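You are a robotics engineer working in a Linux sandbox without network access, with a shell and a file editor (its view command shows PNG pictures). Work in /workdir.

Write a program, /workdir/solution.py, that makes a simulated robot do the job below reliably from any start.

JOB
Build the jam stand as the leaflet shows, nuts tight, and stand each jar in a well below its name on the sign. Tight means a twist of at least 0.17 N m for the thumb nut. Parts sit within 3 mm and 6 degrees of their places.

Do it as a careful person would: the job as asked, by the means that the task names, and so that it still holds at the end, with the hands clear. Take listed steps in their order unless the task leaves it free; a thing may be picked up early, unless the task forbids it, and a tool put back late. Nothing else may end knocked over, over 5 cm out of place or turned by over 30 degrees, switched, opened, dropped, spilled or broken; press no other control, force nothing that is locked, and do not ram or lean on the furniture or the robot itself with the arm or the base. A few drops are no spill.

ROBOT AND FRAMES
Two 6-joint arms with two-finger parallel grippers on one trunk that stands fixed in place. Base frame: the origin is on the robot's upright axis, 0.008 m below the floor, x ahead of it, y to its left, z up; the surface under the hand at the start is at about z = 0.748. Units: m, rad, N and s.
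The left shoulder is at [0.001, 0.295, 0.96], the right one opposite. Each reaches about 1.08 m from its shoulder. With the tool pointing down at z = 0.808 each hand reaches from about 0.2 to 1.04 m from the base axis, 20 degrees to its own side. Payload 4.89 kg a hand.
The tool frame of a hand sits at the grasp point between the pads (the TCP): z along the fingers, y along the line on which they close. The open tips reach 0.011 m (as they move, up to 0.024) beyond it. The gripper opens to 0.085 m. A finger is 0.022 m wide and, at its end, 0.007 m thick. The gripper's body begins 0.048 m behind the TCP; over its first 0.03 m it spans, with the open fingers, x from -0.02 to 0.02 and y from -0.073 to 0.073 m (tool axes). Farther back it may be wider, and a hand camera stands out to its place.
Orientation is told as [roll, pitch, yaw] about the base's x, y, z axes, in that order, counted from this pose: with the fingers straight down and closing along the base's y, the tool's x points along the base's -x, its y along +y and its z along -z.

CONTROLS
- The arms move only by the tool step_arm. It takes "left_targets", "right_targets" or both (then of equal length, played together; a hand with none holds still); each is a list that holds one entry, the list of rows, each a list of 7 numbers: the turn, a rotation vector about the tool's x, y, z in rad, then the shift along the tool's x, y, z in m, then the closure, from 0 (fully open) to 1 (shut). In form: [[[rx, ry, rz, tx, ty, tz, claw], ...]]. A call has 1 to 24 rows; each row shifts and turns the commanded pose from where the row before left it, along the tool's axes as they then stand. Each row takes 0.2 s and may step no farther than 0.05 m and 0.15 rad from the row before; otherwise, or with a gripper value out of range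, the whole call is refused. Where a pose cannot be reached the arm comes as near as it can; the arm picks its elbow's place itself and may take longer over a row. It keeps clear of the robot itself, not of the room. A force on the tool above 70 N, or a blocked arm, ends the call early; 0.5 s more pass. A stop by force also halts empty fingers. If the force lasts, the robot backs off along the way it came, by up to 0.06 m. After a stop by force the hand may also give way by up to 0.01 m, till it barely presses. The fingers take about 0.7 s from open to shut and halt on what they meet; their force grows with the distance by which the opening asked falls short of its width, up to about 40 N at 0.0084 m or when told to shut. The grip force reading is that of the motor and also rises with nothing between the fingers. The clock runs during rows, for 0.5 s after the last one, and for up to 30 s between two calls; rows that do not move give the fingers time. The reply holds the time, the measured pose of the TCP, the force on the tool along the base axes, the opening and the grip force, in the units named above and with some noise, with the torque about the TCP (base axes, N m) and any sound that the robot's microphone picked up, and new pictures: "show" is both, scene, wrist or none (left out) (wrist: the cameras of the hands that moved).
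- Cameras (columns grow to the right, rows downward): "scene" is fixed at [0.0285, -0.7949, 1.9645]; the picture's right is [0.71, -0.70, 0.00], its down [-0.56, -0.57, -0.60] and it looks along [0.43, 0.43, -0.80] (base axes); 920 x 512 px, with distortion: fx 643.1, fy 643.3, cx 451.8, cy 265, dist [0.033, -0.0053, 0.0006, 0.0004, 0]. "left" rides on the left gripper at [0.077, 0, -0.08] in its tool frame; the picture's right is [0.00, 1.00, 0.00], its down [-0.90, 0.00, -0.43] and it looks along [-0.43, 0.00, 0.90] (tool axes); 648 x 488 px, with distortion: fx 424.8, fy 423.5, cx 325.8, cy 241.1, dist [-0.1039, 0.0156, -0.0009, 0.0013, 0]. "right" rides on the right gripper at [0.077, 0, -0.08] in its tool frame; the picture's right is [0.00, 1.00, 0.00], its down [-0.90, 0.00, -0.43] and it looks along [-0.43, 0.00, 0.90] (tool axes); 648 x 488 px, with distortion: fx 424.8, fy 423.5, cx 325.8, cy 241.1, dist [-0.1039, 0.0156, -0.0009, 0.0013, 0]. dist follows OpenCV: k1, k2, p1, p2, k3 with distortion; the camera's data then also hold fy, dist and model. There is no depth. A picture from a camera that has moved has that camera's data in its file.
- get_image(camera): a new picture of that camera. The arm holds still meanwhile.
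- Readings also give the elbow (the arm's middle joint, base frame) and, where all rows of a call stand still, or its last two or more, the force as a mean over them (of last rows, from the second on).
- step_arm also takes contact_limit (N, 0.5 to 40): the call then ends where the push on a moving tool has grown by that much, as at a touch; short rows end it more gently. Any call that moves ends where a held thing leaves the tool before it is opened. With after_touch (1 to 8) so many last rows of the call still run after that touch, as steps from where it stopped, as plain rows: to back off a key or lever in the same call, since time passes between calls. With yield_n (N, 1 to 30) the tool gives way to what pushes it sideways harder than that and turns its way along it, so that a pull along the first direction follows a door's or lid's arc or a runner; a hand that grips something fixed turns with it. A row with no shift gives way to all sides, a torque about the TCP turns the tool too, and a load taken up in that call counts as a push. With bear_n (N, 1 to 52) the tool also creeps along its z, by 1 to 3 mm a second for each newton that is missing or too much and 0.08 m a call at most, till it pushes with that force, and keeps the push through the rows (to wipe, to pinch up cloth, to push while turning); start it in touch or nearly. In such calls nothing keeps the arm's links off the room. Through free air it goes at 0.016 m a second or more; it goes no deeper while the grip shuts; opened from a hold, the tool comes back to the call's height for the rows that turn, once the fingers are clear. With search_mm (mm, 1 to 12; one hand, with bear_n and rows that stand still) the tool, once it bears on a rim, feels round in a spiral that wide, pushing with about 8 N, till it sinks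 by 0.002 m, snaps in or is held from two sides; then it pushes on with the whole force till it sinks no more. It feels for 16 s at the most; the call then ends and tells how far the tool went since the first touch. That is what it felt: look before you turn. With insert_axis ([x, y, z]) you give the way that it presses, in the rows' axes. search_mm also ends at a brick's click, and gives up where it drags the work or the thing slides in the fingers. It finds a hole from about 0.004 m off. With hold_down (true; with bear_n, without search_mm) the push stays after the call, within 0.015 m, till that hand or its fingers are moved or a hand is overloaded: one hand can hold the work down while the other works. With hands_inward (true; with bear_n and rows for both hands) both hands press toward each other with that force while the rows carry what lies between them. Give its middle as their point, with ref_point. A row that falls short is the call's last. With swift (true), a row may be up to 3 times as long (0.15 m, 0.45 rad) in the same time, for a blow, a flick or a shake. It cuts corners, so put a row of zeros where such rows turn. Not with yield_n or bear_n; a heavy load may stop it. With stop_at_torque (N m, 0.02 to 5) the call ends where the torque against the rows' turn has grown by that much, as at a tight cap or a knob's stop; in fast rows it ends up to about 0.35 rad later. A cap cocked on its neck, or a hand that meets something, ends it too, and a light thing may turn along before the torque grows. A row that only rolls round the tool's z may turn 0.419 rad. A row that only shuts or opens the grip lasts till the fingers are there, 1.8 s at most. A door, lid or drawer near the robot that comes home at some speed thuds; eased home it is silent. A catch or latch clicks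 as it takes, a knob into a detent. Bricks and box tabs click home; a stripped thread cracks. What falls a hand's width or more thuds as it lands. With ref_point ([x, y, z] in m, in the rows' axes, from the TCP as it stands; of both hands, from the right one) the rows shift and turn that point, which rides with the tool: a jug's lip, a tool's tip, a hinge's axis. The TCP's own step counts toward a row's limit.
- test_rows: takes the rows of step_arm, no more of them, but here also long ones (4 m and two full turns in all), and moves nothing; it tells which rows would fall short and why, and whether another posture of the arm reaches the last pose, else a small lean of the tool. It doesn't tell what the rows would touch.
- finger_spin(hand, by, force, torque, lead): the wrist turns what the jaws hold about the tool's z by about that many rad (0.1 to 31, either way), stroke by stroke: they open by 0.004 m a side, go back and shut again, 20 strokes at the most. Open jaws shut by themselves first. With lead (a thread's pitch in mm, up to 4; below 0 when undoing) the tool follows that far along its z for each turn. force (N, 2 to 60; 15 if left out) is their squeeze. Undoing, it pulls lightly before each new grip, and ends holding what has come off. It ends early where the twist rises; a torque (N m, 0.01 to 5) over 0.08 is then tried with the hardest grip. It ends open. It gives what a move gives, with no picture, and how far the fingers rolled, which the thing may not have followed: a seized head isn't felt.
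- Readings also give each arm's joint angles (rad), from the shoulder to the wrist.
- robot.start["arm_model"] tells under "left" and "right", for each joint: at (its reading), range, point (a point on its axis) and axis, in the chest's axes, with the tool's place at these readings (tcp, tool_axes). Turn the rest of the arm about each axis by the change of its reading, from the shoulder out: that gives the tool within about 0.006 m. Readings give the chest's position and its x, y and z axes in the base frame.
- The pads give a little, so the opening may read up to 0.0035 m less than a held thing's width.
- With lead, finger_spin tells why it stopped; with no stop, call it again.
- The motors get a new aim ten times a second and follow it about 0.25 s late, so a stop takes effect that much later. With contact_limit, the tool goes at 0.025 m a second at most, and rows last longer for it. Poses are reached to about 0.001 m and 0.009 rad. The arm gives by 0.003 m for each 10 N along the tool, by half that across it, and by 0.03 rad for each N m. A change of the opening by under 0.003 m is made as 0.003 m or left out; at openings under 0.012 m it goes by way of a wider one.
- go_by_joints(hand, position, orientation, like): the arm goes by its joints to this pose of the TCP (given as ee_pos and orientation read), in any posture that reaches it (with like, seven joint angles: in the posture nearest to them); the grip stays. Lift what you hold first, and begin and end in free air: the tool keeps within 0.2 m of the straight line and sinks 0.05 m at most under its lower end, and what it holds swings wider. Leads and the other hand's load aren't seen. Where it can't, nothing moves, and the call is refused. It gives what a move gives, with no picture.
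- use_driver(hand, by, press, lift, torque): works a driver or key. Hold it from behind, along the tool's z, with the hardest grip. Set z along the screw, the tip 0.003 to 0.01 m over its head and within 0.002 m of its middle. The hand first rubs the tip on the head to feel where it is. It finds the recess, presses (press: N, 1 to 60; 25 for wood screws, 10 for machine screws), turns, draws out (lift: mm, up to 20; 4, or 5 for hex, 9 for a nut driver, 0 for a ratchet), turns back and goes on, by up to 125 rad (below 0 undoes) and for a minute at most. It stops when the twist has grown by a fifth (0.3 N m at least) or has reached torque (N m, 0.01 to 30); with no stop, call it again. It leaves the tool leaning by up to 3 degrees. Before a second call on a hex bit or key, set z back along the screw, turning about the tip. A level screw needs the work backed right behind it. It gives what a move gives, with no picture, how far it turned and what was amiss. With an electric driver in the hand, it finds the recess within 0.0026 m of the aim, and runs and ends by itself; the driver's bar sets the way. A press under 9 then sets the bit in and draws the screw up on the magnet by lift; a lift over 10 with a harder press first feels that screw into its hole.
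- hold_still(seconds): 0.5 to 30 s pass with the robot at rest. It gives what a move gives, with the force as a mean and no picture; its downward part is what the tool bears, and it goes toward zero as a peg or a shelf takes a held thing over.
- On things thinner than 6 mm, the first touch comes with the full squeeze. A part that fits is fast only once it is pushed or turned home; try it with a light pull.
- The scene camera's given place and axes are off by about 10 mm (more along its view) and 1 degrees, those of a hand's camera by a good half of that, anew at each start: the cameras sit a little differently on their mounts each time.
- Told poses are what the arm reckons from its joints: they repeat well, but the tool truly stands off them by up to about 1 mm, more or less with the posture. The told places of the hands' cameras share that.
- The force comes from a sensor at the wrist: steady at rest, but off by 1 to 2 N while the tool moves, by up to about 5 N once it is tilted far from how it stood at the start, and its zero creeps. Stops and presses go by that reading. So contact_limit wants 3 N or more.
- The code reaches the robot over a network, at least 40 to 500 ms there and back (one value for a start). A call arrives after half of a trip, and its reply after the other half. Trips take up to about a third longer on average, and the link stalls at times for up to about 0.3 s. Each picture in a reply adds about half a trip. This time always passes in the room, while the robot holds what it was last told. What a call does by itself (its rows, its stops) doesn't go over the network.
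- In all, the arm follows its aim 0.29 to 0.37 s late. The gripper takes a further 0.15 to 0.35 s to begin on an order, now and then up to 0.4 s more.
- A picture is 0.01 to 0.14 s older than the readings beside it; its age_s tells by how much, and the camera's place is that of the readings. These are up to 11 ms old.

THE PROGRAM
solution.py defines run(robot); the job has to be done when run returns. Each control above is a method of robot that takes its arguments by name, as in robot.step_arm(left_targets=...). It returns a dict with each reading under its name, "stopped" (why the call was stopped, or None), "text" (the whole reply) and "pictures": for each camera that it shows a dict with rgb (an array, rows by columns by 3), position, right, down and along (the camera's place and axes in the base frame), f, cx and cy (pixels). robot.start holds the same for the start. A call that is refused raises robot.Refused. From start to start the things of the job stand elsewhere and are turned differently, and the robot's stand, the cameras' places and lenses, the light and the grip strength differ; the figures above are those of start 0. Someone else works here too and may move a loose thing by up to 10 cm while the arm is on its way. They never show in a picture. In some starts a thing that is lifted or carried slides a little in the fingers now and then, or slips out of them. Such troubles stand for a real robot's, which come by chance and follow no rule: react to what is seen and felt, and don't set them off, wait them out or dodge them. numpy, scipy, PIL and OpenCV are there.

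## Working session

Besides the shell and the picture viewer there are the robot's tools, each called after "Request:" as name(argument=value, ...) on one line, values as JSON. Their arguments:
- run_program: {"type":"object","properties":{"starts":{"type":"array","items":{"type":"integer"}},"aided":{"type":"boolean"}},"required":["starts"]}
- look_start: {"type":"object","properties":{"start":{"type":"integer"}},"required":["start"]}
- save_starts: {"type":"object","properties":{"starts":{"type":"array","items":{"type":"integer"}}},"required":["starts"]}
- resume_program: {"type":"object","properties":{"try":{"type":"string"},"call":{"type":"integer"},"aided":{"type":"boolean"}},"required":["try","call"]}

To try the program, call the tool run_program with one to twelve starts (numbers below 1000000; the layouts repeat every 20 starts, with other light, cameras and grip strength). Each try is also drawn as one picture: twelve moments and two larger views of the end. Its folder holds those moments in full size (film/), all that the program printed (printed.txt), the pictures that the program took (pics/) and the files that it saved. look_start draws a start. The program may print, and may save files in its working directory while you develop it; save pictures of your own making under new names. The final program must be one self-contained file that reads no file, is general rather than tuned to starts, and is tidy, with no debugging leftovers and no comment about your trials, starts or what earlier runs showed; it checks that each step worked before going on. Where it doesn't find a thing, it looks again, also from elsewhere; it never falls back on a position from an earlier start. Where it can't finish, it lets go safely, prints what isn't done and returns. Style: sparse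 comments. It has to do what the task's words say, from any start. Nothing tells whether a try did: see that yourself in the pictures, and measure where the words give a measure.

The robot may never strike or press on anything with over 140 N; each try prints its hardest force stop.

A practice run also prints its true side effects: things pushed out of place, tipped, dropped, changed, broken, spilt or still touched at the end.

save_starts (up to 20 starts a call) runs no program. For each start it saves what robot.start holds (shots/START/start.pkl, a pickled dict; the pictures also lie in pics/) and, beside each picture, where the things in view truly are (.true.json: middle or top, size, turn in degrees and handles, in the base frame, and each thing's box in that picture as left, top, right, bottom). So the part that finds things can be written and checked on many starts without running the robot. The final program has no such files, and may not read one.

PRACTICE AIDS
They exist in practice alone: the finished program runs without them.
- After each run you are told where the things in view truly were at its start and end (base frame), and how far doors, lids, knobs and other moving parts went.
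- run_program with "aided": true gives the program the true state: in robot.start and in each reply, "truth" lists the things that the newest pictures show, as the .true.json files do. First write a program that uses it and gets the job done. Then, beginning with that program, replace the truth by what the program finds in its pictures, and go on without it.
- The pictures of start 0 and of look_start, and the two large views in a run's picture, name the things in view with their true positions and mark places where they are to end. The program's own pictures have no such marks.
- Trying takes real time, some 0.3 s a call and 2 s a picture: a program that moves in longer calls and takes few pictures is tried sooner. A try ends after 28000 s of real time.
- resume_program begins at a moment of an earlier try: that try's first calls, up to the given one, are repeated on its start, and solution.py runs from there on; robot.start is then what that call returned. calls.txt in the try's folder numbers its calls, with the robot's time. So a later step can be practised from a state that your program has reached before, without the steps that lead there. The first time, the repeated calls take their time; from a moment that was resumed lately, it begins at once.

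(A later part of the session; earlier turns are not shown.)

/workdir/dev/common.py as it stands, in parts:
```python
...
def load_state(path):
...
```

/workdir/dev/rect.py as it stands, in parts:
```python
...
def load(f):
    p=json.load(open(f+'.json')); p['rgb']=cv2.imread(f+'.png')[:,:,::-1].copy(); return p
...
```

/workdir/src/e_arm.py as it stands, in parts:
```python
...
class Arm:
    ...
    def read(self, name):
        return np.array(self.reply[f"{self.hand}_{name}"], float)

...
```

Request:
run_program(starts=[4,6,12,1,5,14,3,7])

```text
start 4: the program ran to its end; ended at 2862 s after 847 calls; force stops 0; side effects: none; picture: runs/019_start4/film.png
truly, at the start (base frame, m): stand plinth middle [0.837, 0.158, 0.752], turned 80.0 degrees; stepped cheek middle [0.81, -0.155, 0.815], turned -75.0 degrees; stepped cheek middle [0.797, -0.103, 0.815], turned -75.0 degrees; cross rail middle [0.625, 0.138, 0.76], turned -84.0 degrees; jam sign middle [0.665, 0.143, 0.79], turned -84.0 degrees; jar shelf middle [0.783, 0.387, 0.749], turned 7.0 degrees; jar shelf middle [0.812, 0.629, 0.749], turned -109.0 degrees; gooseberry jar middle [0.678, -0.053, 0.766], turned -88.0 degrees; apricot jar middle [0.783, -0.364, 0.766], turned 38.0 degrees; strawberry jar middle [0.655, -0.27, 0.766], turned 122.0 degrees; blackberry jar middle [0.598, 0.025, 0.766], turned -88.0 degrees; blackberry jar middle [0.607, -0.134, 0.766], turned 42.0 degrees; strawberry jar middle [1.037, -0.051, 0.766], turned 107.0 degrees; apricot jar middle [0.799, -0.273, 0.766], turned -137.0 degrees; gooseberry jar middle [0.951, -0.256, 0.766], turned 169.0 degrees; thumb nut middle [0.657, 0.582, 0.75], turned -65.0 degrees
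truly, at the end (base frame, m): stand plinth middle [0.837, 0.158, 0.752], turned 80.0 degrees; stepped cheek middle [0.815, 0.03, 0.818], turned 80.0 degrees; stepped cheek middle [0.859, 0.286, 0.818], turned 80.0 degrees; cross rail middle [0.912, 0.145, 0.786], turned 80.0 degrees; jam sign middle [0.762, 0.171, 0.901], turned 80.0 degrees; jar shelf middle [0.892, 0.148, 0.807], turned 80.0 degrees; jar shelf middle [0.817, 0.162, 0.857], turned -100.0 degrees; gooseberry jar middle [0.821, 0.189, 0.88], turned -12.0 degrees; apricot jar middle [0.888, 0.121, 0.83], turned 137.0 degrees; strawberry jar middle [0.803, 0.082, 0.88], turned 7.0 degrees; blackberry jar middle [0.83, 0.242, 0.88], turned -9.0 degrees; blackberry jar middle [0.905, 0.227, 0.83], turned 122.0 degrees; strawberry jar middle [0.878, 0.068, 0.83], turned -173.0 degrees; apricot jar middle [0.812, 0.136, 0.88], turned 139.0 degrees; gooseberry jar middle [0.896, 0.174, 0.83], turned -82.0 degrees; thumb nut middle [0.913, 0.276, 0.822], turned -104.0 degrees
lower gooseberry jar: the gooseberry slipped out of the fingers
The stand is built and stocked.

start 6: the program ran to its end; ended at 2699 s after 779 calls; force stops 0; side effects: none; picture: runs/019_start6/film.png
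truly, at the start (base frame, m): stand plinth middle [0.783, 0.061, 0.756], turned -86.0 degrees; stepped cheek middle [0.907, -0.211, 0.819], turned -59.0 degrees; stepped cheek middle [0.879, -0.165, 0.819], turned -59.0 degrees; cross rail middle [0.504, 0.096, 0.759], turned -84.0 degrees; jam sign middle [0.598, 0.079, 0.794], turned -89.0 degrees; jar shelf middle [0.654, 0.529, 0.753], turned -15.0 degrees; jar shelf middle [0.717, 0.387, 0.753], turned 10.0 degrees; gooseberry jar middle [0.646, -0.31, 0.77], turned 164.0 degrees; apricot jar middle [0.555, -0.22, 0.77], turned -41.0 degrees; strawberry jar middle [0.627, -0.236, 0.77], turned -173.0 degrees; blackberry jar middle [0.685, -0.151, 0.77], turned 8.0 degrees; blackberry jar middle [0.889, -0.39, 0.77], turned -80.0 degrees; strawberry jar middle [0.566, -0.362, 0.77], turned -162.0 degrees; apricot jar middle [0.674, -0.43, 0.77], turned 6.0 degrees; gooseberry jar middle [0.784, -0.343, 0.77], turned -179.0 degrees; thumb nut middle [0.856, 0.277, 0.754], turned -32.0 degrees
truly, at the end (base frame, m): stand plinth middle [0.784, 0.061, 0.756], turned -86.0 degrees; stepped cheek middle [0.793, -0.068, 0.822], turned -86.0 degrees; stepped cheek middle [0.775, 0.191, 0.822], turned -86.0 degrees; cross rail middle [0.709, 0.056, 0.79], turned -86.0 degrees; jam sign middle [0.86, 0.066, 0.905], turned -86.0 degrees; jar shelf middle [0.806, 0.063, 0.861], turned -86.0 degrees; jar shelf middle [0.729, 0.058, 0.811], turned -86.0 degrees; gooseberry jar middle [0.731, 0.031, 0.834], turned 153.0 degrees; apricot jar middle [0.728, 0.085, 0.834], turned 19.0 degrees; strawberry jar middle [0.724, 0.138, 0.834], turned -122.0 degrees; blackberry jar middle [0.812, -0.018, 0.884], turned 52.0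 degrees; blackberry jar middle [0.735, -0.024, 0.834], turned -17.0 degrees; strawberry jar middle [0.801, 0.144, 0.884], turned -175.0 degrees; apricot jar middle [0.804, 0.09, 0.884], turned 70.0 degrees; gooseberry jar middle [0.808, 0.036, 0.884], turned -116.0 degrees; thumb nut middle [0.796, 0.192, 0.876], turned -57.0 degrees
upper strawberry jar: the strawberry slipped out of the fingers
The stand is built and stocked.

start 12: the program ran to its end; ended at 1757 s after 616 calls; force stops 0; side effects: none; picture: runs/019_start12/film.png
truly, at the start (base frame, m): stand plinth middle [0.836, 0.087, 0.755], turned -85.0 degrees; stepped cheek middle [0.816, -0.222, 0.817], turned -74.0 degrees; stepped cheek middle [0.801, -0.17, 0.817], turned -74.0 degrees; cross rail middle [0.617, 0.106, 0.763], turned -95.0 degrees; jam sign middle [0.657, 0.103, 0.792], turned -95.0 degrees; jar shelf middle [0.786, 0.316, 0.752], turned -5.0 degrees; jar shelf middle [0.752, 0.425, 0.752], turned 1.0 degrees; gooseberry jar middle [0.663, -0.129, 0.769], turned 26.0 degrees; apricot jar middle [0.642, -0.371, 0.769], turned 51.0 degrees; strawberry jar middle [0.726, -0.34, 0.769], turned -71.0 degrees; blackberry jar middle [0.653, -0.246, 0.769], turned 178.0 degrees; blackberry jar middle [0.828, -0.308, 0.769], turned 15.0 degrees; strawberry jar middle [0.583, -0.272, 0.769], turned -85.0 degrees; apricot jar middle [0.902, -0.379, 0.769], turned -149.0 degrees; gooseberry jar middle [0.99, -0.129, 0.769], turned -28.0 degrees; thumb nut middle [0.773, 0.584, 0.753], turned -61.0 degrees
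truly, at the end (base frame, m): stand plinth middle [0.836, 0.087, 0.755], turned -84.0 degrees; stepped cheek middle [0.823, 0.216, 0.82], turned -84.0 degrees; cross rail middle [0.76, 0.08, 0.789], turned -84.0 degrees; jam sign middle [0.655, 0.103, 0.792], turned -95.0 degrees; jar shelf middle [0.856, 0.089, 0.86], turned -84.0 degrees; jar shelf middle [0.78, 0.082, 0.81], turned -84.0 degrees; gooseberry jar middle [0.663, -0.129, 0.769], turned 26.0 degrees; apricot jar middle [0.642, -0.371, 0.769], turned 51.0 degrees; strawberry jar middle [0.726, -0.34, 0.769], turned -71.0 degrees; blackberry jar middle [0.653, -0.246, 0.769], turned 178.0 degrees; blackberry jar middle [0.828, -0.308, 0.769], turned 15.0 degrees; strawberry jar middle [0.583, -0.272, 0.769], turned -85.0 degrees; apricot jar middle [0.902, -0.379, 0.769], turned -149.0 degrees; gooseberry jar middle [0.99, -0.129, 0.769], turned -28.0 degrees; thumb nut middle [0.768, 0.21, 0.825], turned 135.0 degrees; thumb nut middle [0.844, 0.218, 0.875], turned -44.0 degrees
upper right nut: no nut is to be seen
upper right nut: no nut is to be seen
upper right nut: no nut is to be seen
upper right nut: no nut is to be seen
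upper right nut: no nut is to be seen
upper right nut: no nut is to be seen
upper right nut: no nut is to be seen
Stopped: the upper right nut could not be fitted
Not done: upper right nut, sign, upper strawberry jar, upper apricot jar, upper gooseberry jar, upper blackberry jar, lower strawberry jar, lower apricot jar, lower gooseberry jar, lower blackberry jar

start 1: the program ran to its end; ended at 2096 s after 678 calls; force stops 0; side effects: tm nut4 on the floor; picture: runs/019_start1/film.png
truly, at the start (base frame, m): stand plinth middle [0.822, -0.193, 0.76], turned -105.0 degrees; stepped cheek middle [0.792, -0.49, 0.822], turned -84.0 degrees; stepped cheek middle [0.786, -0.437, 0.822], turned -84.0 degrees; cross rail middle [0.597, -0.135, 0.768], turned -108.0 degrees; jam sign middle [0.635, -0.147, 0.797], turned -108.0 degrees; jar shelf middle [0.794, 0.058, 0.757], turned -8.0 degrees; jar shelf middle [0.806, 0.143, 0.757], turned -6.0 degrees; gooseberry jar middle [0.564, -0.405, 0.774], turned -100.0 degrees; apricot jar middle [0.575, -0.615, 0.774], turned 117.0 degrees; strawberry jar middle [0.554, -0.533, 0.774], turned 30.0 degrees; blackberry jar middle [0.638, -0.339, 0.774], turned -10.0 degrees; blackberry jar middle [0.644, -0.452, 0.774], turned -79.0 degrees; strawberry jar middle [0.734, -0.695, 0.774], turned 51.0 degrees; apricot jar middle [0.732, -0.608, 0.774], turned -6.0 degrees; gooseberry jar middle [0.967, -0.585, 0.774], turned 41.0 degrees; thumb nut middle [0.607, 0.082, 0.758], turned -130.0 degrees
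truly, at the end (base frame, m): stand plinth middle [0.822, -0.193, 0.76], turned -105.0 degrees; stepped cheek middle [0.788, -0.318, 0.825], turned -105.0 degrees; stepped cheek middle [0.856, -0.067, 0.825], turned -106.0 degrees; cross rail middle [0.749, -0.172, 0.794], turned -105.0 degrees; jam sign middle [0.633, -0.147, 0.797], turned -108.0 degrees; jar shelf middle [0.77, -0.178, 0.815], turned 75.0 degrees; jar shelf middle [0.842, -0.198, 0.865], turned 75.0 degrees; gooseberry jar middle [0.564, -0.405, 0.774], turned -100.0 degrees; apricot jar middle [0.575, -0.615, 0.774], turned 117.0 degrees; strawberry jar middle [0.554, -0.533, 0.774], turned 30.0 degrees; blackberry jar middle [0.638, -0.339, 0.774], turned -10.0 degrees; blackberry jar middle [0.644, -0.452, 0.774], turned -79.0 degrees; strawberry jar middle [0.734, -0.695, 0.774], turned 51.0 degrees; apricot jar middle [0.732, -0.608, 0.774], turned -6.0 degrees; gooseberry jar middle [0.967, -0.585, 0.774], turned 41.0 degrees; thumb nut middle [0.735, -0.304, 0.83], turned 178.0 degrees
rail: the rail slipped out of the fingers
lower shelf: the shelf slipped out of the fingers
upper right nut: the nut slipped out of the fingers
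upper right nut: no nut is to be seen
upper right nut: the nut cannot be grasped where it lies
upper right nut: no nut is to be seen
upper right nut: no nut is to be seen
upper right nut: the nut cannot be grasped where it lies
upper right nut: no nut is to be seen
Stopped: the upper right nut could not be fitted
Not done: upper right nut, sign, upper strawberry jar, upper apricot jar, upper gooseberry jar, upper blackberry jar, lower strawberry jar, lower apricot jar, lower gooseberry jar, lower blackberry jar

start 5: the program ran to its end; ended at 2550 s after 804 calls; force stops 0; side effects: none; picture: runs/019_start5/film.png
truly, at the start (base frame, m): stand plinth middle [0.829, -0.188, 0.749], turned -99.0 degrees; stepped cheek middle [0.856, -0.497, 0.812], turned -88.0 degrees; stepped cheek middle [0.854, -0.443, 0.812], turned -88.0 degrees; cross rail middle [0.632, -0.185, 0.757], turned -89.0 degrees; jam sign middle [0.672, -0.184, 0.787], turned -89.0 degrees; jar shelf middle [0.778, 0.059, 0.746], turned -6.0 degrees; jar shelf middle [0.744, 0.155, 0.746], turned -4.0 degrees; gooseberry jar middle [0.53, -0.303, 0.763], turned -42.0 degrees; apricot jar middle [0.562, -0.387, 0.763], turned -174.0 degrees; strawberry jar middle [0.681, -0.659, 0.763], turned 132.0 degrees; blackberry jar middle [0.642, -0.428, 0.763], turned 11.0 degrees; blackberry jar middle [0.561, -0.521, 0.763], turned 47.0 degrees; strawberry jar middle [0.609, -0.642, 0.763], turned 168.0 degrees; apricot jar middle [0.693, -0.571, 0.763], turned -48.0 degrees; gooseberry jar middle [0.892, -0.593, 0.763], turned 61.0 degrees; thumb nut middle [0.699, 0.234, 0.747], turned 65.0 degrees
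truly, at the end (base frame, m): stand plinth middle [0.829, -0.188, 0.749], turned -99.0 degrees; stepped cheek middle [0.809, -0.316, 0.815], turned -99.0 degrees; stepped cheek middle [0.848, -0.06, 0.815], turned -98.0 degrees; cross rail middle [0.754, -0.176, 0.783], turned -99.0 degrees; jam sign middle [0.904, -0.2, 0.898], turned -99.0 degrees; jar shelf middle [0.774, -0.179, 0.804], turned 81.0 degrees; jar shelf middle [0.85, -0.192, 0.854], turned 81.0 degrees; gooseberry jar middle [0.846, -0.219, 0.877], turned 11.0 degrees; apricot jar middle [0.854, -0.165, 0.877], turned -109.0 degrees; strawberry jar middle [0.862, -0.111, 0.877], turned -163.0 degrees; blackberry jar middle [0.837, -0.272, 0.877], turned 77.0 degrees; blackberry jar middle [0.762, -0.26, 0.827], turned 130.0 degrees; strawberry jar middle [0.786, -0.099, 0.827], turned -126.0 degrees; apricot jar middle [0.778, -0.152, 0.827], turned 33.0 degrees; gooseberry jar middle [0.77, -0.206, 0.827], turned 128.0 degrees; thumb nut middle [0.755, -0.308, 0.819], turned 9.0 degrees
upper left nut: the nut was not between the fingers
The stand is built and stocked.

start 14: the program ran to its end; ended at 2384 s after 764 calls; force stops 0; side effects: none; picture: runs/019_start14/film.png
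truly, at the start (base frame, m): stand plinth middle [0.854, -0.034, 0.75], turned -95.0 degrees; stepped cheek middle [0.918, -0.343, 0.812], turned -83.0 degrees; stepped cheek middle [0.912, -0.289, 0.812], turned -83.0 degrees; cross rail middle [0.656, -0.041, 0.758], turned -93.0 degrees; jam sign middle [0.696, -0.043, 0.787], turned -93.0 degrees; jar shelf middle [0.809, 0.231, 0.747], turned 17.0 degrees; jar shelf middle [0.875, 0.48, 0.747], turned 3.0 degrees; gooseberry jar middle [0.702, -0.365, 0.764], turned -178.0 degrees; apricot jar middle [0.853, -0.507, 0.764], turned -77.0 degrees; strawberry jar middle [0.611, -0.422, 0.764], turned 139.0 degrees; blackberry jar middle [0.673, -0.537, 0.764], turned 128.0 degrees; blackberry jar middle [0.731, -0.281, 0.764], turned 44.0 degrees; strawberry jar middle [0.764, -0.531, 0.764], turned -20.0 degrees; apricot jar middle [0.773, -0.407, 0.764], turned 48.0 degrees; gooseberry jar middle [0.946, -0.479, 0.764], turned 118.0 degrees; thumb nut middle [0.601, 0.301, 0.748], turned 117.0 degrees
truly, at the end (base frame, m): stand plinth middle [0.854, -0.034, 0.75], turned -95.0 degrees; stepped cheek middle [0.841, -0.163, 0.815], turned -96.0 degrees; stepped cheek middle [0.866, 0.096, 0.815], turned -96.0 degrees; cross rail middle [0.778, -0.027, 0.784], turned -96.0 degrees; jam sign middle [0.93, -0.042, 0.898], turned -95.0 degrees; jar shelf middle [0.875, -0.037, 0.855], turned 85.0 degrees; jar shelf middle [0.799, -0.029, 0.805], turned -95.0 degrees; gooseberry jar middle [0.797, -0.056, 0.828], turned -123.0 degrees; apricot jar middle [0.878, -0.01, 0.878], turned -7.0 degrees; strawberry jar middle [0.882, 0.044, 0.878], turned -165.0 degrees; blackberry jar middle [0.792, -0.109,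 0.828], turned -146.0 degrees; blackberry jar middle [0.867, -0.118, 0.878], turned 97.0 degrees; strawberry jar middle [0.807, 0.052, 0.828], turned 35.0 degrees; apricot jar middle [0.801, -0.001, 0.828], turned 119.0 degrees; gooseberry jar middle [0.872, -0.063, 0.878], turned -173.0 degrees; thumb nut middle [0.811, 0.101, 0.82], turned 81.0 degrees
The stand is built and stocked.

start 3: the program ran to its end; ended at 2520 s after 782 calls; force stops 0; side effects: none; picture: runs/019_start3/film.png
truly, at the start (base frame, m): stand plinth middle [0.743, -0.017, 0.747], turned -90.0 degrees; stepped cheek middle [0.767, -0.276, 0.809], turned -90.0 degrees; stepped cheek middle [0.767, -0.222, 0.809], turned -90.0 degrees; cross rail middle [0.541, 0.0, 0.755], turned -85.0 degrees; jam sign middle [0.58, 0.004, 0.784], turned -85.0 degrees; jar shelf middle [0.689, 0.208, 0.744], turned -4.0 degrees; jar shelf middle [0.666, 0.328, 0.744], turned -1.0 degrees; gooseberry jar middle [0.53, -0.201, 0.761], turned 42.0 degrees; apricot jar middle [0.586, -0.284, 0.761], turned -16.0 degrees; strawberry jar middle [0.581, -0.456, 0.761], turned 142.0 degrees; blackberry jar middle [0.711, -0.346, 0.761], turned -81.0 degrees; blackberry jar middle [0.481, -0.421, 0.761], turned 93.0 degrees; strawberry jar middle [0.616, -0.373, 0.761], turned 73.0 degrees; apricot jar middle [0.86, -0.397, 0.761], turned 29.0 degrees; gooseberry jar middle [0.685, -0.442, 0.761], turned -34.0 degrees; thumb nut middle [0.625, 0.486, 0.745], turned 104.0 degrees
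truly, at the end (base frame, m): stand plinth middle [0.743, -0.017, 0.747], turned -90.0 degrees; stepped cheek middle [0.743, 0.113, 0.812], turned -90.0 degrees; stepped cheek middle [0.742, -0.147, 0.812], turned -91.0 degrees; cross rail middle [0.667, -0.017, 0.781], turned -90.0 degrees; jam sign middle [0.818, -0.018, 0.895], turned -90.0 degrees; jar shelf middle [0.764, -0.017, 0.852], turned -90.0 degrees; jar shelf middle [0.687, -0.017, 0.802], turned -90.0 degrees; gooseberry jar middle [0.687, -0.044, 0.825], turned 25.0 degrees; apricot jar middle [0.764, 0.009, 0.875], turned 49.0 degrees; strawberry jar middle [0.764, 0.063, 0.875], turned -166.0 degrees; blackberry jar middle [0.687, -0.099, 0.825], turned -22.0 degrees; blackberry jar middle [0.763, -0.098, 0.875], turned 167.0 degrees; strawberry jar middle [0.688, 0.064, 0.825], turned 131.0 degrees; apricot jar middle [0.688, 0.01, 0.825], turned 104.0 degrees; gooseberry jar middle [0.764, -0.044, 0.875], turned 47.0 degrees; thumb nut middle [0.764, 0.112, 0.867], turned 53.0 degrees
upper strawberry jar: the strawberry slipped out of the fingers
The stand is built and stocked.

start 7: the program ran to its end; ended at 679 s after 287 calls; force stops 0; side effects: none; picture: runs/019_start7/film.png
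truly, at the start (base frame, m): stand plinth middle [0.745, -0.078, 0.751], turned -99.0 degrees; stepped cheek middle [0.804, -0.354, 0.813], turned -96.0 degrees; stepped cheek middle [0.81, -0.301, 0.813], turned -96.0 degrees; cross rail middle [0.52, -0.066, 0.758], turned -91.0 degrees; jam sign middle [0.56, -0.067, 0.788], turned -91.0 degrees; jar shelf middle [0.729, 0.151, 0.747], turned -4.0 degrees; jar shelf middle [0.643, 0.241, 0.747], turned -2.0 degrees; gooseberry jar middle [0.535, -0.297, 0.764], turned -29.0 degrees; apricot jar middle [0.448, -0.313, 0.764], turned -170.0 degrees; strawberry jar middle [0.504, -0.422, 0.764], turned -137.0 degrees; blackberry jar middle [0.854, -0.482, 0.764], turned -128.0 degrees; blackberry jar middle [0.455, -0.17, 0.764], turned 143.0 degrees; strawberry jar middle [0.667, -0.571, 0.764], turned -129.0 degrees; apricot jar middle [0.664, -0.31, 0.764], turned -121.0 degrees; gooseberry jar middle [0.612, -0.399, 0.764], turned 139.0 degrees; thumb nut middle [0.57, 0.354, 0.748], turned 0.0 degrees
truly, at the end (base frame, m): stand plinth middle [0.745, -0.078, 0.751], turned -99.0 degrees; stepped cheek middle [0.765, 0.05, 0.816], turned -99.0 degrees; stepped cheek middle [0.725, -0.206, 0.816], turned -99.0 degrees; cross rail middle [0.531, -0.065, 0.758], turned -88.0 degrees; jam sign middle [0.559, -0.067, 0.788], turned -91.0 degrees; jar shelf middle [0.729, 0.151, 0.747], turned -4.0 degrees; jar shelf middle [0.643, 0.241, 0.747], turned -2.0 degrees; gooseberry jar middle [0.535, -0.297, 0.764], turned -29.0 degrees; apricot jar middle [0.448, -0.313, 0.764], turned -170.0 degrees; strawberry jar middle [0.504, -0.422, 0.764], turned -137.0 degrees; blackberry jar middle [0.854, -0.482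, 0.764], turned -128.0 degrees; blackberry jar middle [0.455, -0.17, 0.764], turned 143.0 degrees; strawberry jar middle [0.667, -0.571, 0.764], turned -129.0 degrees; apricot jar middle [0.664, -0.31, 0.764], turned -121.0 degrees; gooseberry jar middle [0.612, -0.399, 0.764], turned 139.0 degrees; thumb nut middle [0.57, 0.354, 0.748], turned 0.0 degrees
rail: the rail slipped out of the fingers
rail: the rail cannot be grasped where it lies
rail: the rail cannot be grasped where it lies
rail: the rail cannot be grasped where it lies
rail: the rail cannot be grasped where it lies
rail: the rail cannot be grasped where it lies
rail: the rail cannot be grasped where it lies
Stopped: the rail could not be fitted
Not done: rail, lower shelf, lower left nut, lower right nut, upper shelf, upper left nut, upper right nut, sign, upper strawberry jar, upper apricot jar, upper gooseberry jar, upper blackberry jar, lower strawberry jar, lower apricot jar, lower gooseberry jar, lower blackberry jar
```

```bash
cd /workdir; for s in 12 1 7; do echo "=== $s"; grep -n -B3 -A12 '!!' runs/019_start$s/log.txt | grep -v "     \.\|  find" | tr -s ' ' | cut -c1-130 | head -60; done; grep survey runs/019_start12/log.txt | grep -o "('nut.*"; grep "find nut" runs/019_start12/log.txt
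```

```text
=== 12
208- nut at [-0.19 0.44 1.02] ev 0.94
209- placed [-0.13 0.26 0.05] ev 0.97 0.84
210--- upper right nut call 446 cpu 48
211:!! upper right nut no nut is to be seen
212- fallen nut [0.97 0.13 0.75] [0. 0. 1.] -0.05
213- fallen nut [0.96 0.09 0.75] [0. 0. 1.] -0.05
214- fallen nut [1.13 0.63 0.75] [-0.02 0. 1. ] 0.07
215- fallen nut [1.13 0.63 0.76] [-1. -0.01 -0.01] 0.07
216- fallen nut [0.96 0.09 0.76] [ 0.31 -0.95 0. ] -0.05
217- fallen nut [0.98 0.06 0.76] [ 0. -1. 0.] -0.05
218- fallen nut [0.97 0.13 0.75] [-0. 0. -1.] -0.05
219- fallen nut [0.97 0.09 0.75] [-0. 0. -1.] -0.05
220- fallen nut [1.01 0.09 0.75] [-0. 0. -1.] -0.05
221- fallen nut [0.94 0.1 0.77] [0. 0. 1.] -0.05
222- fallen nut [1.13 0.63 0.77] [-0. 0. 1.] 0.08
223- fallen nut [0.79 0.12 0.77] [0. 0. 1.] -0.05
--
245- fallen nut [0.84 0.14 0.86] [ 0.06 0. -1. ] -0.05
246- fallen nut [1.11 0.68 0.88] [-0.06 0.04 -1. ] 0.34
247- fallen nut [0.83 0.09 0.87] [-0.08 0.05 -1. ] 0.33
248:!! upper right nut no nut is to be seen
249- fallen nut [1.1 0.62 0.75] [-0.03 -0.03 1. ] 0.15
250- fallen nut [1.11 0.62 0.75] [-0.01 0. 1. ] 0.06
251- fallen nut [1.09 0.61 0.75] [-0.05 0. 1. ] 0.1
252- fallen nut [1.09 0.63 0.75] [ 0.3 -0.95 0.04] -0.05
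253- fallen nut [1.08 0.61 0.75] [-0.04 -1. -0.02] 0.11
254- fallen nut [1.11 0.64 0.76] [ 0.32 -0.95 0.05] -0.05
255- fallen nut [1.1 0.61 0.75] [-0.01 -0.02 -1. ] 0.22
256- fallen nut [1.11 0.62 0.75] [ 0.05 -0.01 -1. ] 0.21
257- fallen nut [1.1 0.61 0.75] [-0.01 -0.01 -1. ] 0.23
258- fallen nut [1.08 0.61 0.77] [-0.04 -0.01 1. ] 0.09
259- fallen nut [1.07 0.6 0.77] [0.01 0.01 1. ] 0.07
260- fallen nut [0.9 0.15 0.77] [0. 0. 1.] -0.05
--
279- fallen nut [1.12 0.63 0.88] [-0.03 0.06 -1. ] 0.19
280- fallen nut [1.12 0.66 0.88] [-0.01 0.03 -1. ] 0.26
281- fallen nut [1.12 0.59 0.87] [ 0.01 0.02 -1. ] 0.36
282:!! upper right nut no nut is to be seen
283- fallen nut [1.11 0.62 0.75] [-0.02 -0.01 1. ] 0.11
284- fallen nut [1.1 0.6 0.75] [ 0.27 -0.96 -0.01] 0.04
285- fallen nut [1.12 0.6 0.75] [ 0.27 -0.96 -0.05] 0.01
286- fallen nut [1.1 0.62 0.75] [-0.02 -0.01 -1. ] 0.14
287- fallen nut [0.87 0.15 0.77] [0. 0. 1.] -0.05
288- fallen nut [1.08 0.61 0.77] [-0.01 -0.02 1. ] 0.07
289- fallen nut [1.11 0.62 0.78] [-0.02 0.01 1. ] 0.08
290- fallen nut [0.88 0.15 0.78] [-0.95 -0.3 0. ] -0.05
291- fallen nut [1.09 0.6 0.77] [ 0.3 -0.95 0.03] 0.06
292- fallen nut [1.1 0.6 0.77] [ 0.29 -0.96 -0.01] 0.09
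293- fallen nut [0.88 0.15 0.77] [-0. -0. -1.] -0.05
294- fallen nut [1.08 0.61 0.77] [ 0.01 0.01 -1. ] 0.1
--
306- fallen nut [0.83 0.14 0.87] [ 0.02 -0.04 -1. ] 0.39
307- fallen nut [0.84 0.09 0.87] [ 0.06 0.04 -1. ] 0.5
308- fallen nut [0.87 0.14 0.87] [ 0.02 0.02 -1. ] 0.28
309:!! upper right nut no nut is to be seen
310- fallen nut [0.97 0.13 0.75] [0. 0. 1.] -0.05
311- fallen nut [0.96 0.09 0.75] [0. 0. 1.] -0.05
312- fallen nut [0.98 0.06 0.75] [0. 0. 1.] -0.05
313- fallen nut [0.97 0.06 0.76] [ 0. -1. 0.] -0.05
314- fallen nut [0.96 0.13 0.76] [ 0.59 -0.81 0. ] -0.05
=== 1
62-== rail right cost 17.3 tilt 8 [ 1.86 0. 42.68] t 284.7
63-pick rail right evidence 0.98 [-0.07 -0.78 -0.02]
64- closed 0.008 [ 0.8 -0.4 1.3 0.03 0.04 0.02] 40.7
65:!! rail the rail slipped out of the fingers
66- placed [ 0.28 -0.59 -0.01] ev 0.33 0.22
67- fallen rail [0.55 0.04 0.77] [ 0.02 -0.01 1. ] 0.17
68- fallen rail [ 0.53 -0. 0.76] [-0.01 0. 1. ] 0.15
69- fallen rail [0.55 0.03 0.75] [-0. -0.01 1. ] 0.21
70- fallen rail [0.55 0.03 0.75] [ 0.99 -0.12 0.04] 0.45
71- fallen rail [ 0.54 -0.01 0.76] [ 0.98 -0.2 -0.01] 0.14
72- fallen rail [0.55 0.04 0.75] [-0.99 0.12 -0.11] 0.37
73- fallen rail [0.56 0.04 0.75] [ 0.05 0.07 -1. ] 0.27
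74- fallen rail [0.54 0.01 0.76] [-0.09 -0.03 -1. ] 0.17
75- fallen rail [0.54 0.03 0.76] [-0. 0.05 -1. ] 0.15
76- fallen rail [ 0.74 -0.18 0.78] [ 0.02 -0.04 1. ] 0.36
77- fallen rail [0.54 0.05 0.78] [0.03 0.06 1. ] 0.12
--
135-== shelf right cost 0.6 tilt 0 [ 0. 0. 21.11] t 523.0
136-pick shelf right evidence 1.00 [ 0.29 -0.23 0.35]
137- closed 0.0581 [-0.6 0.3 0.3 -0.06 -0.2 0.02] 40.5
138:!! lower shelf the shelf slipped out of the fingers
139- fallen shelf [0.79 0.06 0.76] [0. 0. 1.] 1.0
140- fallen shelf [0.85 0.05 0.76] [0. 0.01 1. ] 0.58
141- fallen shelf [0.85 0.05 0.76] [0. 0.01 1. ] 0.58
142- fallen shelf [0.79 0.04 0.78] [-0.13 -0.99 0.05] 0.38
143- fallen shelf [0.8 0.07 0.78] [-0.12 -0.99 -0.08] 0.53
144- fallen shelf [0.81 0.04 0.78] [-0.13 -0.99 0.02] 0.34
145- fallen shelf [0.79 0.06 0.76] [-0. -0. -1.] 1.0
146- fallen shelf [0.82 0.05 0.76] [-0. -0.01 -1. ] 0.61
147- fallen shelf [0.88 0.04 0.76] [-0. -0.01 -1. ] 0.55
148-== shelf right cost 0.5 tilt 0 [ 0. 0. 21.11] t 560.2
149-pick shelf right evidence 1.00 [ 0.9 0.6 -0.12]
150- closed 0.0581 [ 0.6 0.2 1. -0.03 0.05 0.04] 40.6
--
258-== nut right cost 10.3 tilt 0 [ 0. 0. 26.93] t 1602.5
259-pick nut right evidence 1.00 [0.52 0.38 0.02]
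260- closed 0.0248 [-0.2 1. 0.5 -0.16 -0.04 0.06] 41.0
261:!! upper right nut the nut slipped out of the fingers
262- fallen nut [ 0.89 -0.06 0.79] [-0.02 -1. 0.05] -0.05
263- fallen nut [ 0.83 -0.13 0.78] [-0.95 -0.3 0. ] -0.05
264- fallen nut [1.14 0.31 0.75] [0.01 0.02 1. ] 0.06
265- fallen nut [1.14 0.3 0.76] [-0.35 -0.93 -0.05] 0.2
266- fallen nut [1.13 0.31 0.75] [ 0. -1. 0.05] 0.11
267- fallen nut [1.13 0.31 0.76] [-0.34 -0.94 -0.07] 0.16
268- fallen nut [1.14 0.31 0.75] [-0.02 -0.02 -1. ] 0.15
269- fallen nut [1.14 0.3 0.78] [-0.01 0.01 1. ] 0.08
270- fallen nut [1.13 0.3 0.77] [-0. -0.02 1. ] 0.06
271- fallen nut [1.17 0.29 0.78] [ 0.01 -0.02 1. ] 0.13
272- fallen nut [1.13 0.31 0.76] [-0.8 -0.6 -0.02] 0.12
273- fallen nut [1.13 0.3 0.77] [ 0.81 -0.59 -0. ] 0.12
--
293- fallen nut [1.12 0.28 0.87] [-0. -0. -1.] 0.22
294- fallen nut [1.15 0.38 0.88] [-0.05 0.02 -1. ] 0.23
295- fallen nut [1.16 0.28 0.89] [ 0.03 -0.01 -1. ] 0.17
296:!! upper right nut no nut is to be seen
297- fallen nut [1.16 0.3 0.76] [-0.01 0. 1. ] 0.11
298- fallen nut [1.13 0.31 0.75] [ 0. -0.01 1. ] 0.08
299- fallen nut [1.14 0.31 0.75] [-0.01 -0.02 1. ] 0.06
300- fallen nut [1.11 0.31 0.75] [-0. -1. -0.1] 0.1
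301- fallen nut [1.14 0.31 0.75] [-0.03 -1. 0.04] 0.15
=== 7
191-== rail right cost 18.1 tilt 16 [ 3.69 0. 43.48] t 517.3
192-pick rail right evidence 0.98 [ 0.56 6.51 -0.06]
193- closed 0.0079 [0. 0.3 2.2 0.05 0.03 0.01] 33.0
194:!! rail the rail slipped out of the fingers
195- fallen rail [ 0.54 -0.06 0.75] [0.23 0. 0.97] 0.66
196- fallen rail [ 0.54 -0.03 0.75] [ 0.01 -0.04 1. ] 0.28
197- fallen rail [ 0.54 -0.1 0.75] [-0.04 -0.12 0.99] 0.43
198- fallen rail [ 0.53 -0.06 0.75] [1. 0.03 0. ] 0.77
199- fallen rail [ 0.53 -0.04 0.76] [-1. -0.03 -0.01] 0.65
200- fallen rail [ 0.53 -0.08 0.76] [1. 0.03 0.01] 0.62
201- fallen rail [ 0.55 -0.06 0.75] [ 0.11 0. -0.99] 0.61
202- fallen rail [ 0.54 -0.02 0.75] [ 0.07 -0. -1. ] 0.3
203- fallen rail [ 0.55 -0.11 0.75] [ 0.01 0.01 -1. ] 0.29
204:!! rail the rail cannot be grasped where it lies
205- fallen rail [ 0.54 -0.06 0.75] [0. 0. 1.] 0.76
206- fallen rail [ 0.54 -0.04 0.75] [-0.03 -0. 1. ] 0.59
207- fallen rail [ 0.55 -0.1 0.75] [-0.19 0.05 0.98] 0.16
208- fallen rail [ 0.53 -0.06 0.75] [1. 0.03 0. ] 0.76
209- fallen rail [ 0.55 -0.07 0.75] [-1. -0.03 -0.04] 0.59
210- fallen rail [ 0.53 -0.08 0.75] [ 1. 0.04 -0. ] 0.63
211- fallen rail [ 0.54 -0.06 0.75] [ 0.12 0. -0.99] 0.68
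212- fallen rail [ 0.54 -0.06 0.75] [ 0.11 0. -0.99] 0.69
213- fallen rail [ 0.55 -0.11 0.75] [ 0.02 0.02 -1. ] 0.25
214:!! rail the rail cannot be grasped where it lies
215- fallen rail [ 0.54 -0.06 0.75] [0. 0. 1.] 0.78
216- fallen rail [ 0.54 -0.03 0.75] [-0.01 -0.01 1. ] 0.55
217- fallen rail [ 0.55 -0.1 0.75] [-0.09 -0. 1. ] 0.16
218- fallen rail [ 0.53 -0.07 0.76] [1. 0.03 0.02] 0.94
219- fallen rail [ 0.53 -0.08 0.76] [1. 0.03 0.02] 0.62
220- fallen rail [ 0.53 -0.04 0.76] [1. 0.03 0.02] 0.67
221- fallen rail [ 0.54 -0.07 0.75] [ 0.04 -0.01 -1. ] 0.7
222- fallen rail [ 0.54 -0.03 0.75] [ 0.1 0.01 -0.99] 0.49
223- fallen rail [ 0.54 -0.1 0.75] [ 0.09 0. -1. ] 0.45
224:!! rail the rail cannot be grasped where it lies
225- fallen rail [ 0.55 -0.06 0.74] [-0.13 -0.01 0.99] 0.38
226- fallen rail [ 0.54 -0.03 0.75] [-0.03 -0.01 1. ] 0.54
227- fallen rail [ 0.55 -0.1 0.75] [-0.18 0.05 0.98] 0.15
228- fallen rail [ 0.53 -0.06 0.75] [1. 0.03 0. ] 0.76
229- fallen rail [ 0.53 -0.07 0.75] [1. 0.04 0.01] 0.66
230- fallen rail [ 0.53 -0.04 0.76] [1. 0.03 0.01] 0.65
231- fallen rail [ 0.54 -0.06 0.75] [ 0.09 0. -1. ] 0.72
232- fallen rail [ 0.54 -0.03 0.75] [ 0.1 0. -0.99] 0.48
233- fallen rail [ 0.55 -0.1 0.75] [ 0.17 0.01 -0.99] 0.12
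234:!! rail the rail cannot be grasped where it lies
235- fallen rail [ 0.54 -0.06 0.75] [0. 0. 1.] 0.76
236- fallen rail [ 0.54 -0.03 0.75] [-0.04 -0. 1. ] 0.54
237- fallen rail [ 0.55 -0.1 0.75] [-0.13 -0. 0.99] 0.15
238- fallen rail [ 0.53 -0.06 0.76] [1. 0.03 0. ] 0.99
239- fallen rail [ 0.55 -0.07 0.75] [-1. -0.04 -0.04] 0.54
240- fallen rail [ 0.53 -0.04 0.76] [1. 0.03 0.02] 0.67
241- fallen rail [ 0.54 -0.06 0.75] [ 0.1 -0. -1. ] 0.73
242- fallen rail [ 0.54 -0.03 0.75] [ 0.11 0. -0.99] 0.49
243- fallen rail [ 0.55 -0.11 0.75] [ 0.18 0.01 -0.98] 0.11
244:!! rail the rail cannot be grasped where it lies
245- fallen rail [ 0.54 -0.06 0.75] [ 0.17 -0.02 0.99] 0.55
246- fallen rail [ 0.54 -0.03 0.75] [-0.02 -0. 1. ] 0.54
247- fallen rail [ 0.55 -0.1 0.75] [-0.18 -0.01 0.98] 0.15
248- fallen rail [ 0.53 -0.07 0.76] [1. 0.03 0.02] 0.93
249- fallen rail [ 0.53 -0.08 0.75] [1. 0.04 0.02] 0.62
250- fallen rail [ 0.53 -0.04 0.76] [-1. -0.03 -0.01] 0.65
('nut', [0.7657, 0.52, 0.7448], np.float64(0.93)), ('nut', [0.773, 0.5846, 0.7447], np.float64(0.96)), ('nut', [0.9392, 0.4084, 0.7447], np.float64(0.97))]
  find nut [0.77 0.52 0.75] 0.94
  find nut [0.77 0.58 0.75] 0.96
  find nut [0.94 0.41 0.75] 0.96
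```

```bash
cd /workdir && for s in 4 6 1 3 7 5; do echo "=== $s"; grep -n -B2 "left the tool\|held thing\|thud\|sound" runs/019_start$s/trace.txt | grep -v "finger_spin" | sed "s/{[^}]*}//" | cut -c1-260 | head -16; done; cat dev/common.py
```

```text
=== 4
609-753 step_arm right 2627.3  [0.9501, -0.2559, 0.7791] [0.004, -0.138, -0.012] [0.0, -0.8, 0.1] [0.1, 0.01, -0.04] 0.0423 
610-754 step_arm right 2630.3  [0.9498, -0.2558, 0.8033] [0.004, -0.138, -0.012] [-0.6, -0.6, -1.6] [0.07, -0.12, -0.02] 0.0423 
611:755 step_arm right 2632.3  [0.9363, -0.2456, 0.8542] [0.002, -0.141, 0.005] [-0.2, -0.8, -0.4] [0.12, -0.03, -0.03] 0.0189 stopped in row 6 (right hand): the held thing left the tool; the commanded pose is now the measured one
=== 6
402-510 step_arm left 2122.8  [0.5658, -0.3614, 0.7831] [0.002, -0.136, -0.811] [-0.2, -0.1, 0.4] [0.0, -0.06, -0.04] 0.0424 
403-511 step_arm left 2125.6  [0.566, -0.3615, 0.8078] [0.002, -0.136, -0.811] [-0.5, 0.3, -1.1] [-0.06, -0.1, -0.06] 0.0424 
404:512 step_arm left 2127.4  [0.5609, -0.3554, 0.9631] [0.0, -0.14, -0.812] [-0.1, -0.2, -0.3] [0.02, -0.03, -0.05] 0.0276 stopped in row 6 (left hand): the held thing left the tool; the commanded pose is now the measured one
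=== 1
97-132 step_arm right 308.4  [0.5896, -0.1321, 0.7962] [-0.174, 0.134, 1.229] [0.8, -0.4, 1.3] [0.03, 0.04, 0.02] 0.008 
98-133 step_arm right 311.4  [0.5857, -0.1307, 0.8197] [-0.173, 0.134, 1.229] [0.0, 0.1, -0.2] [-0.01, 0.01, 0.01] 0.008 
99:134 step_arm right 314.9  [0.7474, -0.1719, 0.9373] [0.002, 0.136, 1.304] [0.6, 0.0, -0.1] [-0.01, 0.07, 0.01] 0.0 heard: thud | stopped in row 14 (right hand): the held thing left the tool; the commanded pose is now the measured one
--
168-225 step_arm right 544.3  [0.7937, 0.0567, 0.7722] [0.0, 0.004, -0.129] [-0.6, 0.3, 0.3] [-0.06, -0.2, 0.02] 0.0581 
169-226 step_arm right 547.3  [0.7936, 0.0566, 0.7965] [0.0, 0.005, -0.129] [0.0, 0.3, -1.1] [-0.05, -0.01, 0.0] 0.0581 
170:227 step_arm right 549.3  [0.7932, 0.056, 0.9328] [-0.001, 0.002, -0.129] [0.1, -0.1, -0.3] [0.01, 0.0, 0.01] 0.0101 stopped in row 5 (right hand): the held thing left the tool; the commanded pose is now the measured one
--
385-490 step_arm right 1654.3  [0.6694, 0.1004, 0.7771] [0.002, -0.003, 0.515] [-0.2, 1.0, 0.5] [-0.16, -0.04, 0.06] 0.0248 
386-491 step_arm right 1657.3  [0.6693, 0.1004, 0.802] [0.002, -0.003, 0.515] [0.6, 0.0, -0.2] [-0.02, 0.07, 0.03] 0.0248 
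387:492 step_arm right 1659.7  [0.6728, 0.0888, 0.9516] [0.002, -0.003, 0.501] [-0.1, 0.8, 0.2] [-0.14, -0.01, 0.03] 0.0 heard: thud, thud | stopped in row 7 (right hand): the held thing left the tool; the commanded pose is now the measured one
388:493 step_arm right 1661.5  [0.6729, 0.0887, 0.9519] [0.002, -0.005, 0.499] [0.4, 0.5, 0.2] [-0.11, 0.05, 0.03] 0.0329 heard: thud
=== 3
418-519 step_arm right 1887.7  [0.5794, -0.4564, 0.7738] [0.002, -0.139, -0.288] [-1.4, 0.0, -0.6] [0.02, -0.22, 0.0] 0.0428 
419-520 step_arm right 1890.7  [0.5791, -0.4565, 0.7979] [0.002, -0.139, -0.288] [-1.6, 0.7, -1.3] [-0.06, -0.24, 0.0] 0.0428 
420:521 step_arm right 1892.6  [0.5789, -0.457, 0.921] [0.005, -0.14, -0.288] [-1.0, 0.9, 0.1] [-0.08, -0.15, -0.01] 0.0012 stopped in row 5 (right hand): the held thing left the tool; the commanded pose is now the measured one
=== 7
192-245 step_arm right 537.0  [0.5127, -0.0562, 0.7888] [-0.18, 0.277, 1.506] [-0.7, 0.6, 1.9] [-0.02, -0.04, 0.03] 0.0163 
193-246 step_arm right 538.6  [0.5127, -0.0562, 0.7889] [-0.18, 0.277, 1.506] [0.0, 0.3, 2.2] [0.05, 0.03, 0.01] 0.0079 
194:247 step_arm right 540.9  [0.5085, -0.056, 0.8135] [-0.18, 0.277, 1.506] [-0.1, 0.8, 1.0] [-0.08, 0.01, -0.01] 0.0 stopped in row 10 (right hand): the held thing left the tool; the commanded pose is now the measured one
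=== 5
import pickle,glob,sys,time,json
note=lambda *a:None
keep=lambda *a:''
for f in sorted(glob.glob('/workdir/src/*.py')): exec(compile(open(f).read(),f,'exec'))
np.set_printoptions(suppress=True,linewidth=200,precision=2)
def truth_parts(things):
    out={}
    for t in things:
        n=t['name']; k={'stand plinth':'plinth','stepped cheek':'cheek','cross rail':'rail','jam sign':'sign','jar shelf':'shelf','thumb nut':'nut'}.get(n,n.split()[0])
        y=t['yaw']+{'plinth':90,'cheek':90,'sign':180,'rail':180}.get(k,0)
        c=np.array(t['centre'])-[0,0,t['size'][2]/2]
        out[(k,tuple(np.round(t['centre'],3)))]=Part(k,pose(c,(0,0,y*DEG)))
    return list(out.values())
def draw(view,parts,scene=None,sc=1):
    im=cv2.resize(view.rgb[:,:,::-1],None,fx=sc,fy=sc,interpolation=cv2.INTER_CUBIC)
    m=cv2.resize(view.free,None,fx=sc,fy=sc); cs,_=cv2.findContours(m,cv2.RETR_LIST,cv2.CHAIN_APPROX_NONE); cv2.drawContours(im,cs,-1,(255,255,0),1)
    for e in read_edges(parts,[view],scene or parts,0):
        miss,clear=e.match(1.5)
        for p,m,c in zip(e.at,miss,clear):
            cv2.circle(im,tuple(((p+0.5)*sc*16-8).round().astype(int).tolist()),20,(0,255,0) if abs(m)<1 and c>0.25 else (255,0,255),-1,cv2.LINE_AA,4)
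    return im[::-1,::-1].copy()
def sheet(ims,cols,name='/tmp/m.png',sc=1):
    ims=list(ims)
    while len(ims)%cols: ims.append(ims[0]*0)
    im=np.vstack([np.hstack(ims[i:i+cols]) for i in range(0,len(ims),cols)])
    cv2.imwrite(name,cv2.resize(im,None,fx=sc,fy=sc,interpolation=cv2.INTER_AREA))
def load_survey(run):
    d=pickle.load(open(f'{run}/log.pkl','rb'))
    things=list(d['start']['truth'])
    for l in d['log']: things+=l['own'].get('truth',[])
    st=d['start']
    cams={h:Camera(inverse(pose(st[h+'_ee_pos'],Rotation.from_euler('xyz',st[h+'_orientation']).as_matrix())@TOOL_DOWN)@told_pose(st['pictures'][h])) for h in HANDS}
    views=[View(l['pic'],cams[l['hand']],l['read'][l['hand']+'_opening']) for l in d['log']]
    for v,l in zip(views,d['log']): v.tag=l['tag']; v.read=l['read']; v.hand=l['hand']
    for h in HANDS: cams[h].balance([v for v in views if v.hand==h and v.tag=='survey'])
    return views,truth_parts(things),d
def load_state(path):
    state=pickle.load(open(path,'rb'))
    fake=dict(position=np.zeros(3), right=np.eye(3)[0], down=np.eye(3)[1], along=np.eye(3)[2])
    class R: start=dict(state["arms"][0][2], pictures=dict(left=fake, right=fake)); Refused=KeyError
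    job=Job(R); r=job.room
    r.table, r.floor, r.clutter, job.jams = state["table"], state["floor"], KDTree(state["clutter"].astype(float)), state["jams"]
    r.stand = {k: Part(*p) for k, p in state["stand"].items()}; r.loose = [Part(*p) for p in state["loose"]]; r.racks = [Part(*p) for p in state["racks"]]
    for a, (cam, claw, reply) in zip(r.arms, state["arms"]): vars(a.camera).update(cam); a.claw, a.aim = claw; a.reply = reply
    return job
def put_arm(a,T,opening=0.085):
    a.reply=dict(a.reply); a.aim=T; a.reply[a.hand+'_ee_pos']=T[:3,3]; a.reply[a.hand+'_orientation']=Rotation.from_matrix((T@TOOL_DOWN)[:3,:3]).as_euler('xyz'); a.reply[a.hand+'_opening']=opening
```

View /workdir/runs/019_start12/film.png

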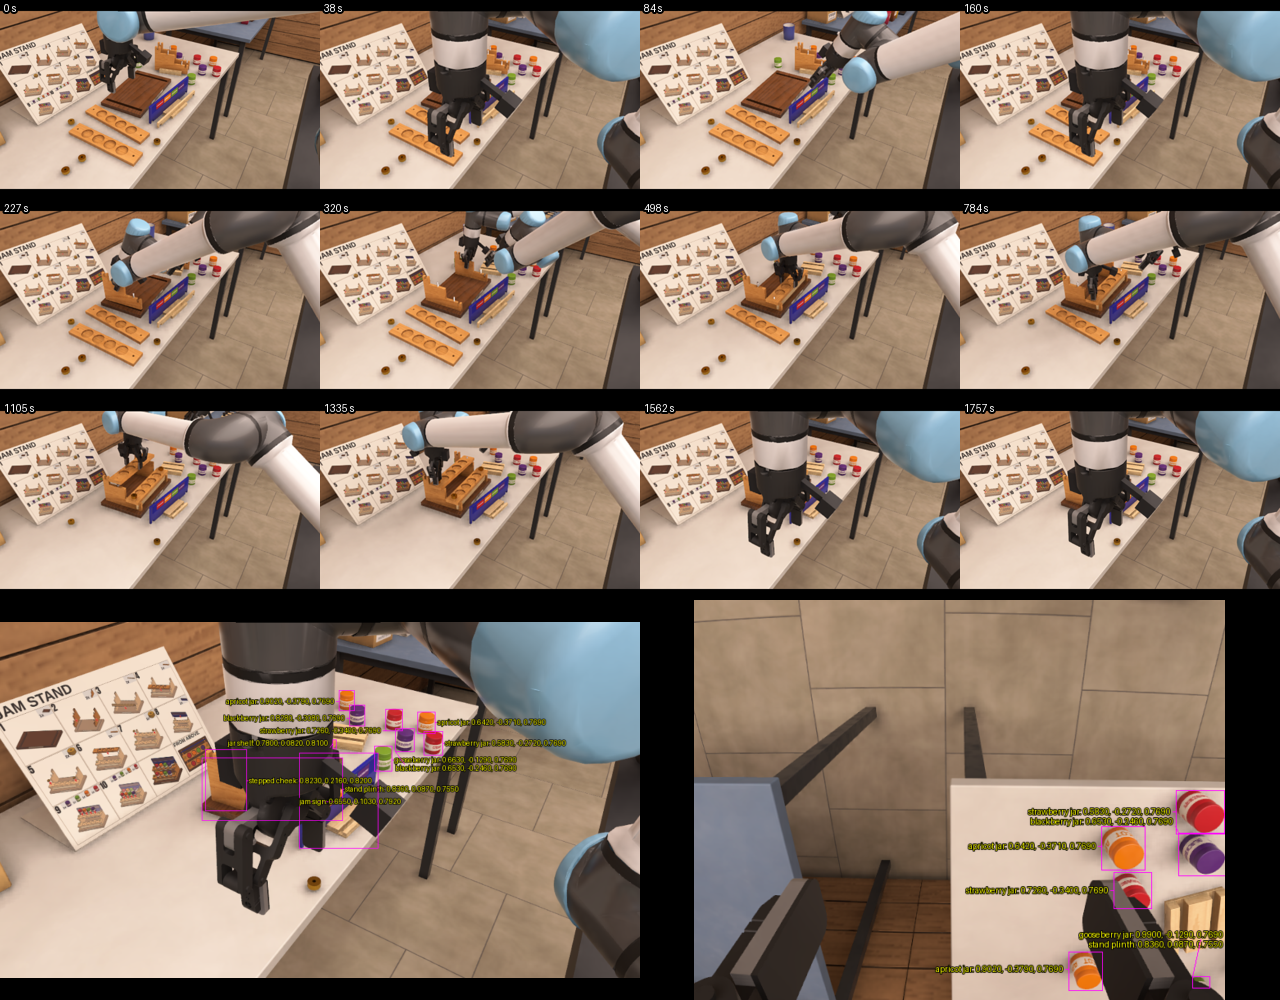

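```bash
cd /workdir && ls runs/019_start12/pics | head -8; cat > dev/t10.py <<'E'
exec(open('/workdir/dev/common.py').read())
job=load_state('runs/019_start12/state_left_cheek.pkl'); r=job.room
print(r.table)
for f in glob.glob('shots/12/**/*.true.json',recursive=True):
    for t in json.load(open(f)):
        if 'nut' in t['name']: print(t['centre'])
E
python dev/t10.py; cat runs/019_start12/pics/003_left.json 2>/dev/null | head -c 700
```

```text
000_left.json
000_left.png
000_right.json
000_right.png
000_scene.json
000_scene.png
005_left.json
005_left.png
[[ 1.28  0.  ]
 [ 1.18  0.55]
 [ 1.07  0.75]
 [ 1.05  0.77]
 [ 0.86  0.77]
 [ 0.72  0.72]
 [ 0.7   0.7 ]
 [ 0.67  0.54]
 [ 0.57 -0.06]
 [ 0.56 -0.35]
 [ 0.56 -0.59]
 [ 0.57 -0.6 ]
 [ 0.58 -0.61]
 [ 0.69 -0.62]
 [ 1.2  -0.62]
 [ 1.22 -0.6 ]
 [ 1.28 -0.45]]Traceback (most recent call last):
  File "/workdir/dev/t10.py", line 6, in <module>
    if 'nut' in t['name']: print(t['centre'])
                ~^^^^^^^^
TypeError: string indices must be integers, not 'str'
```

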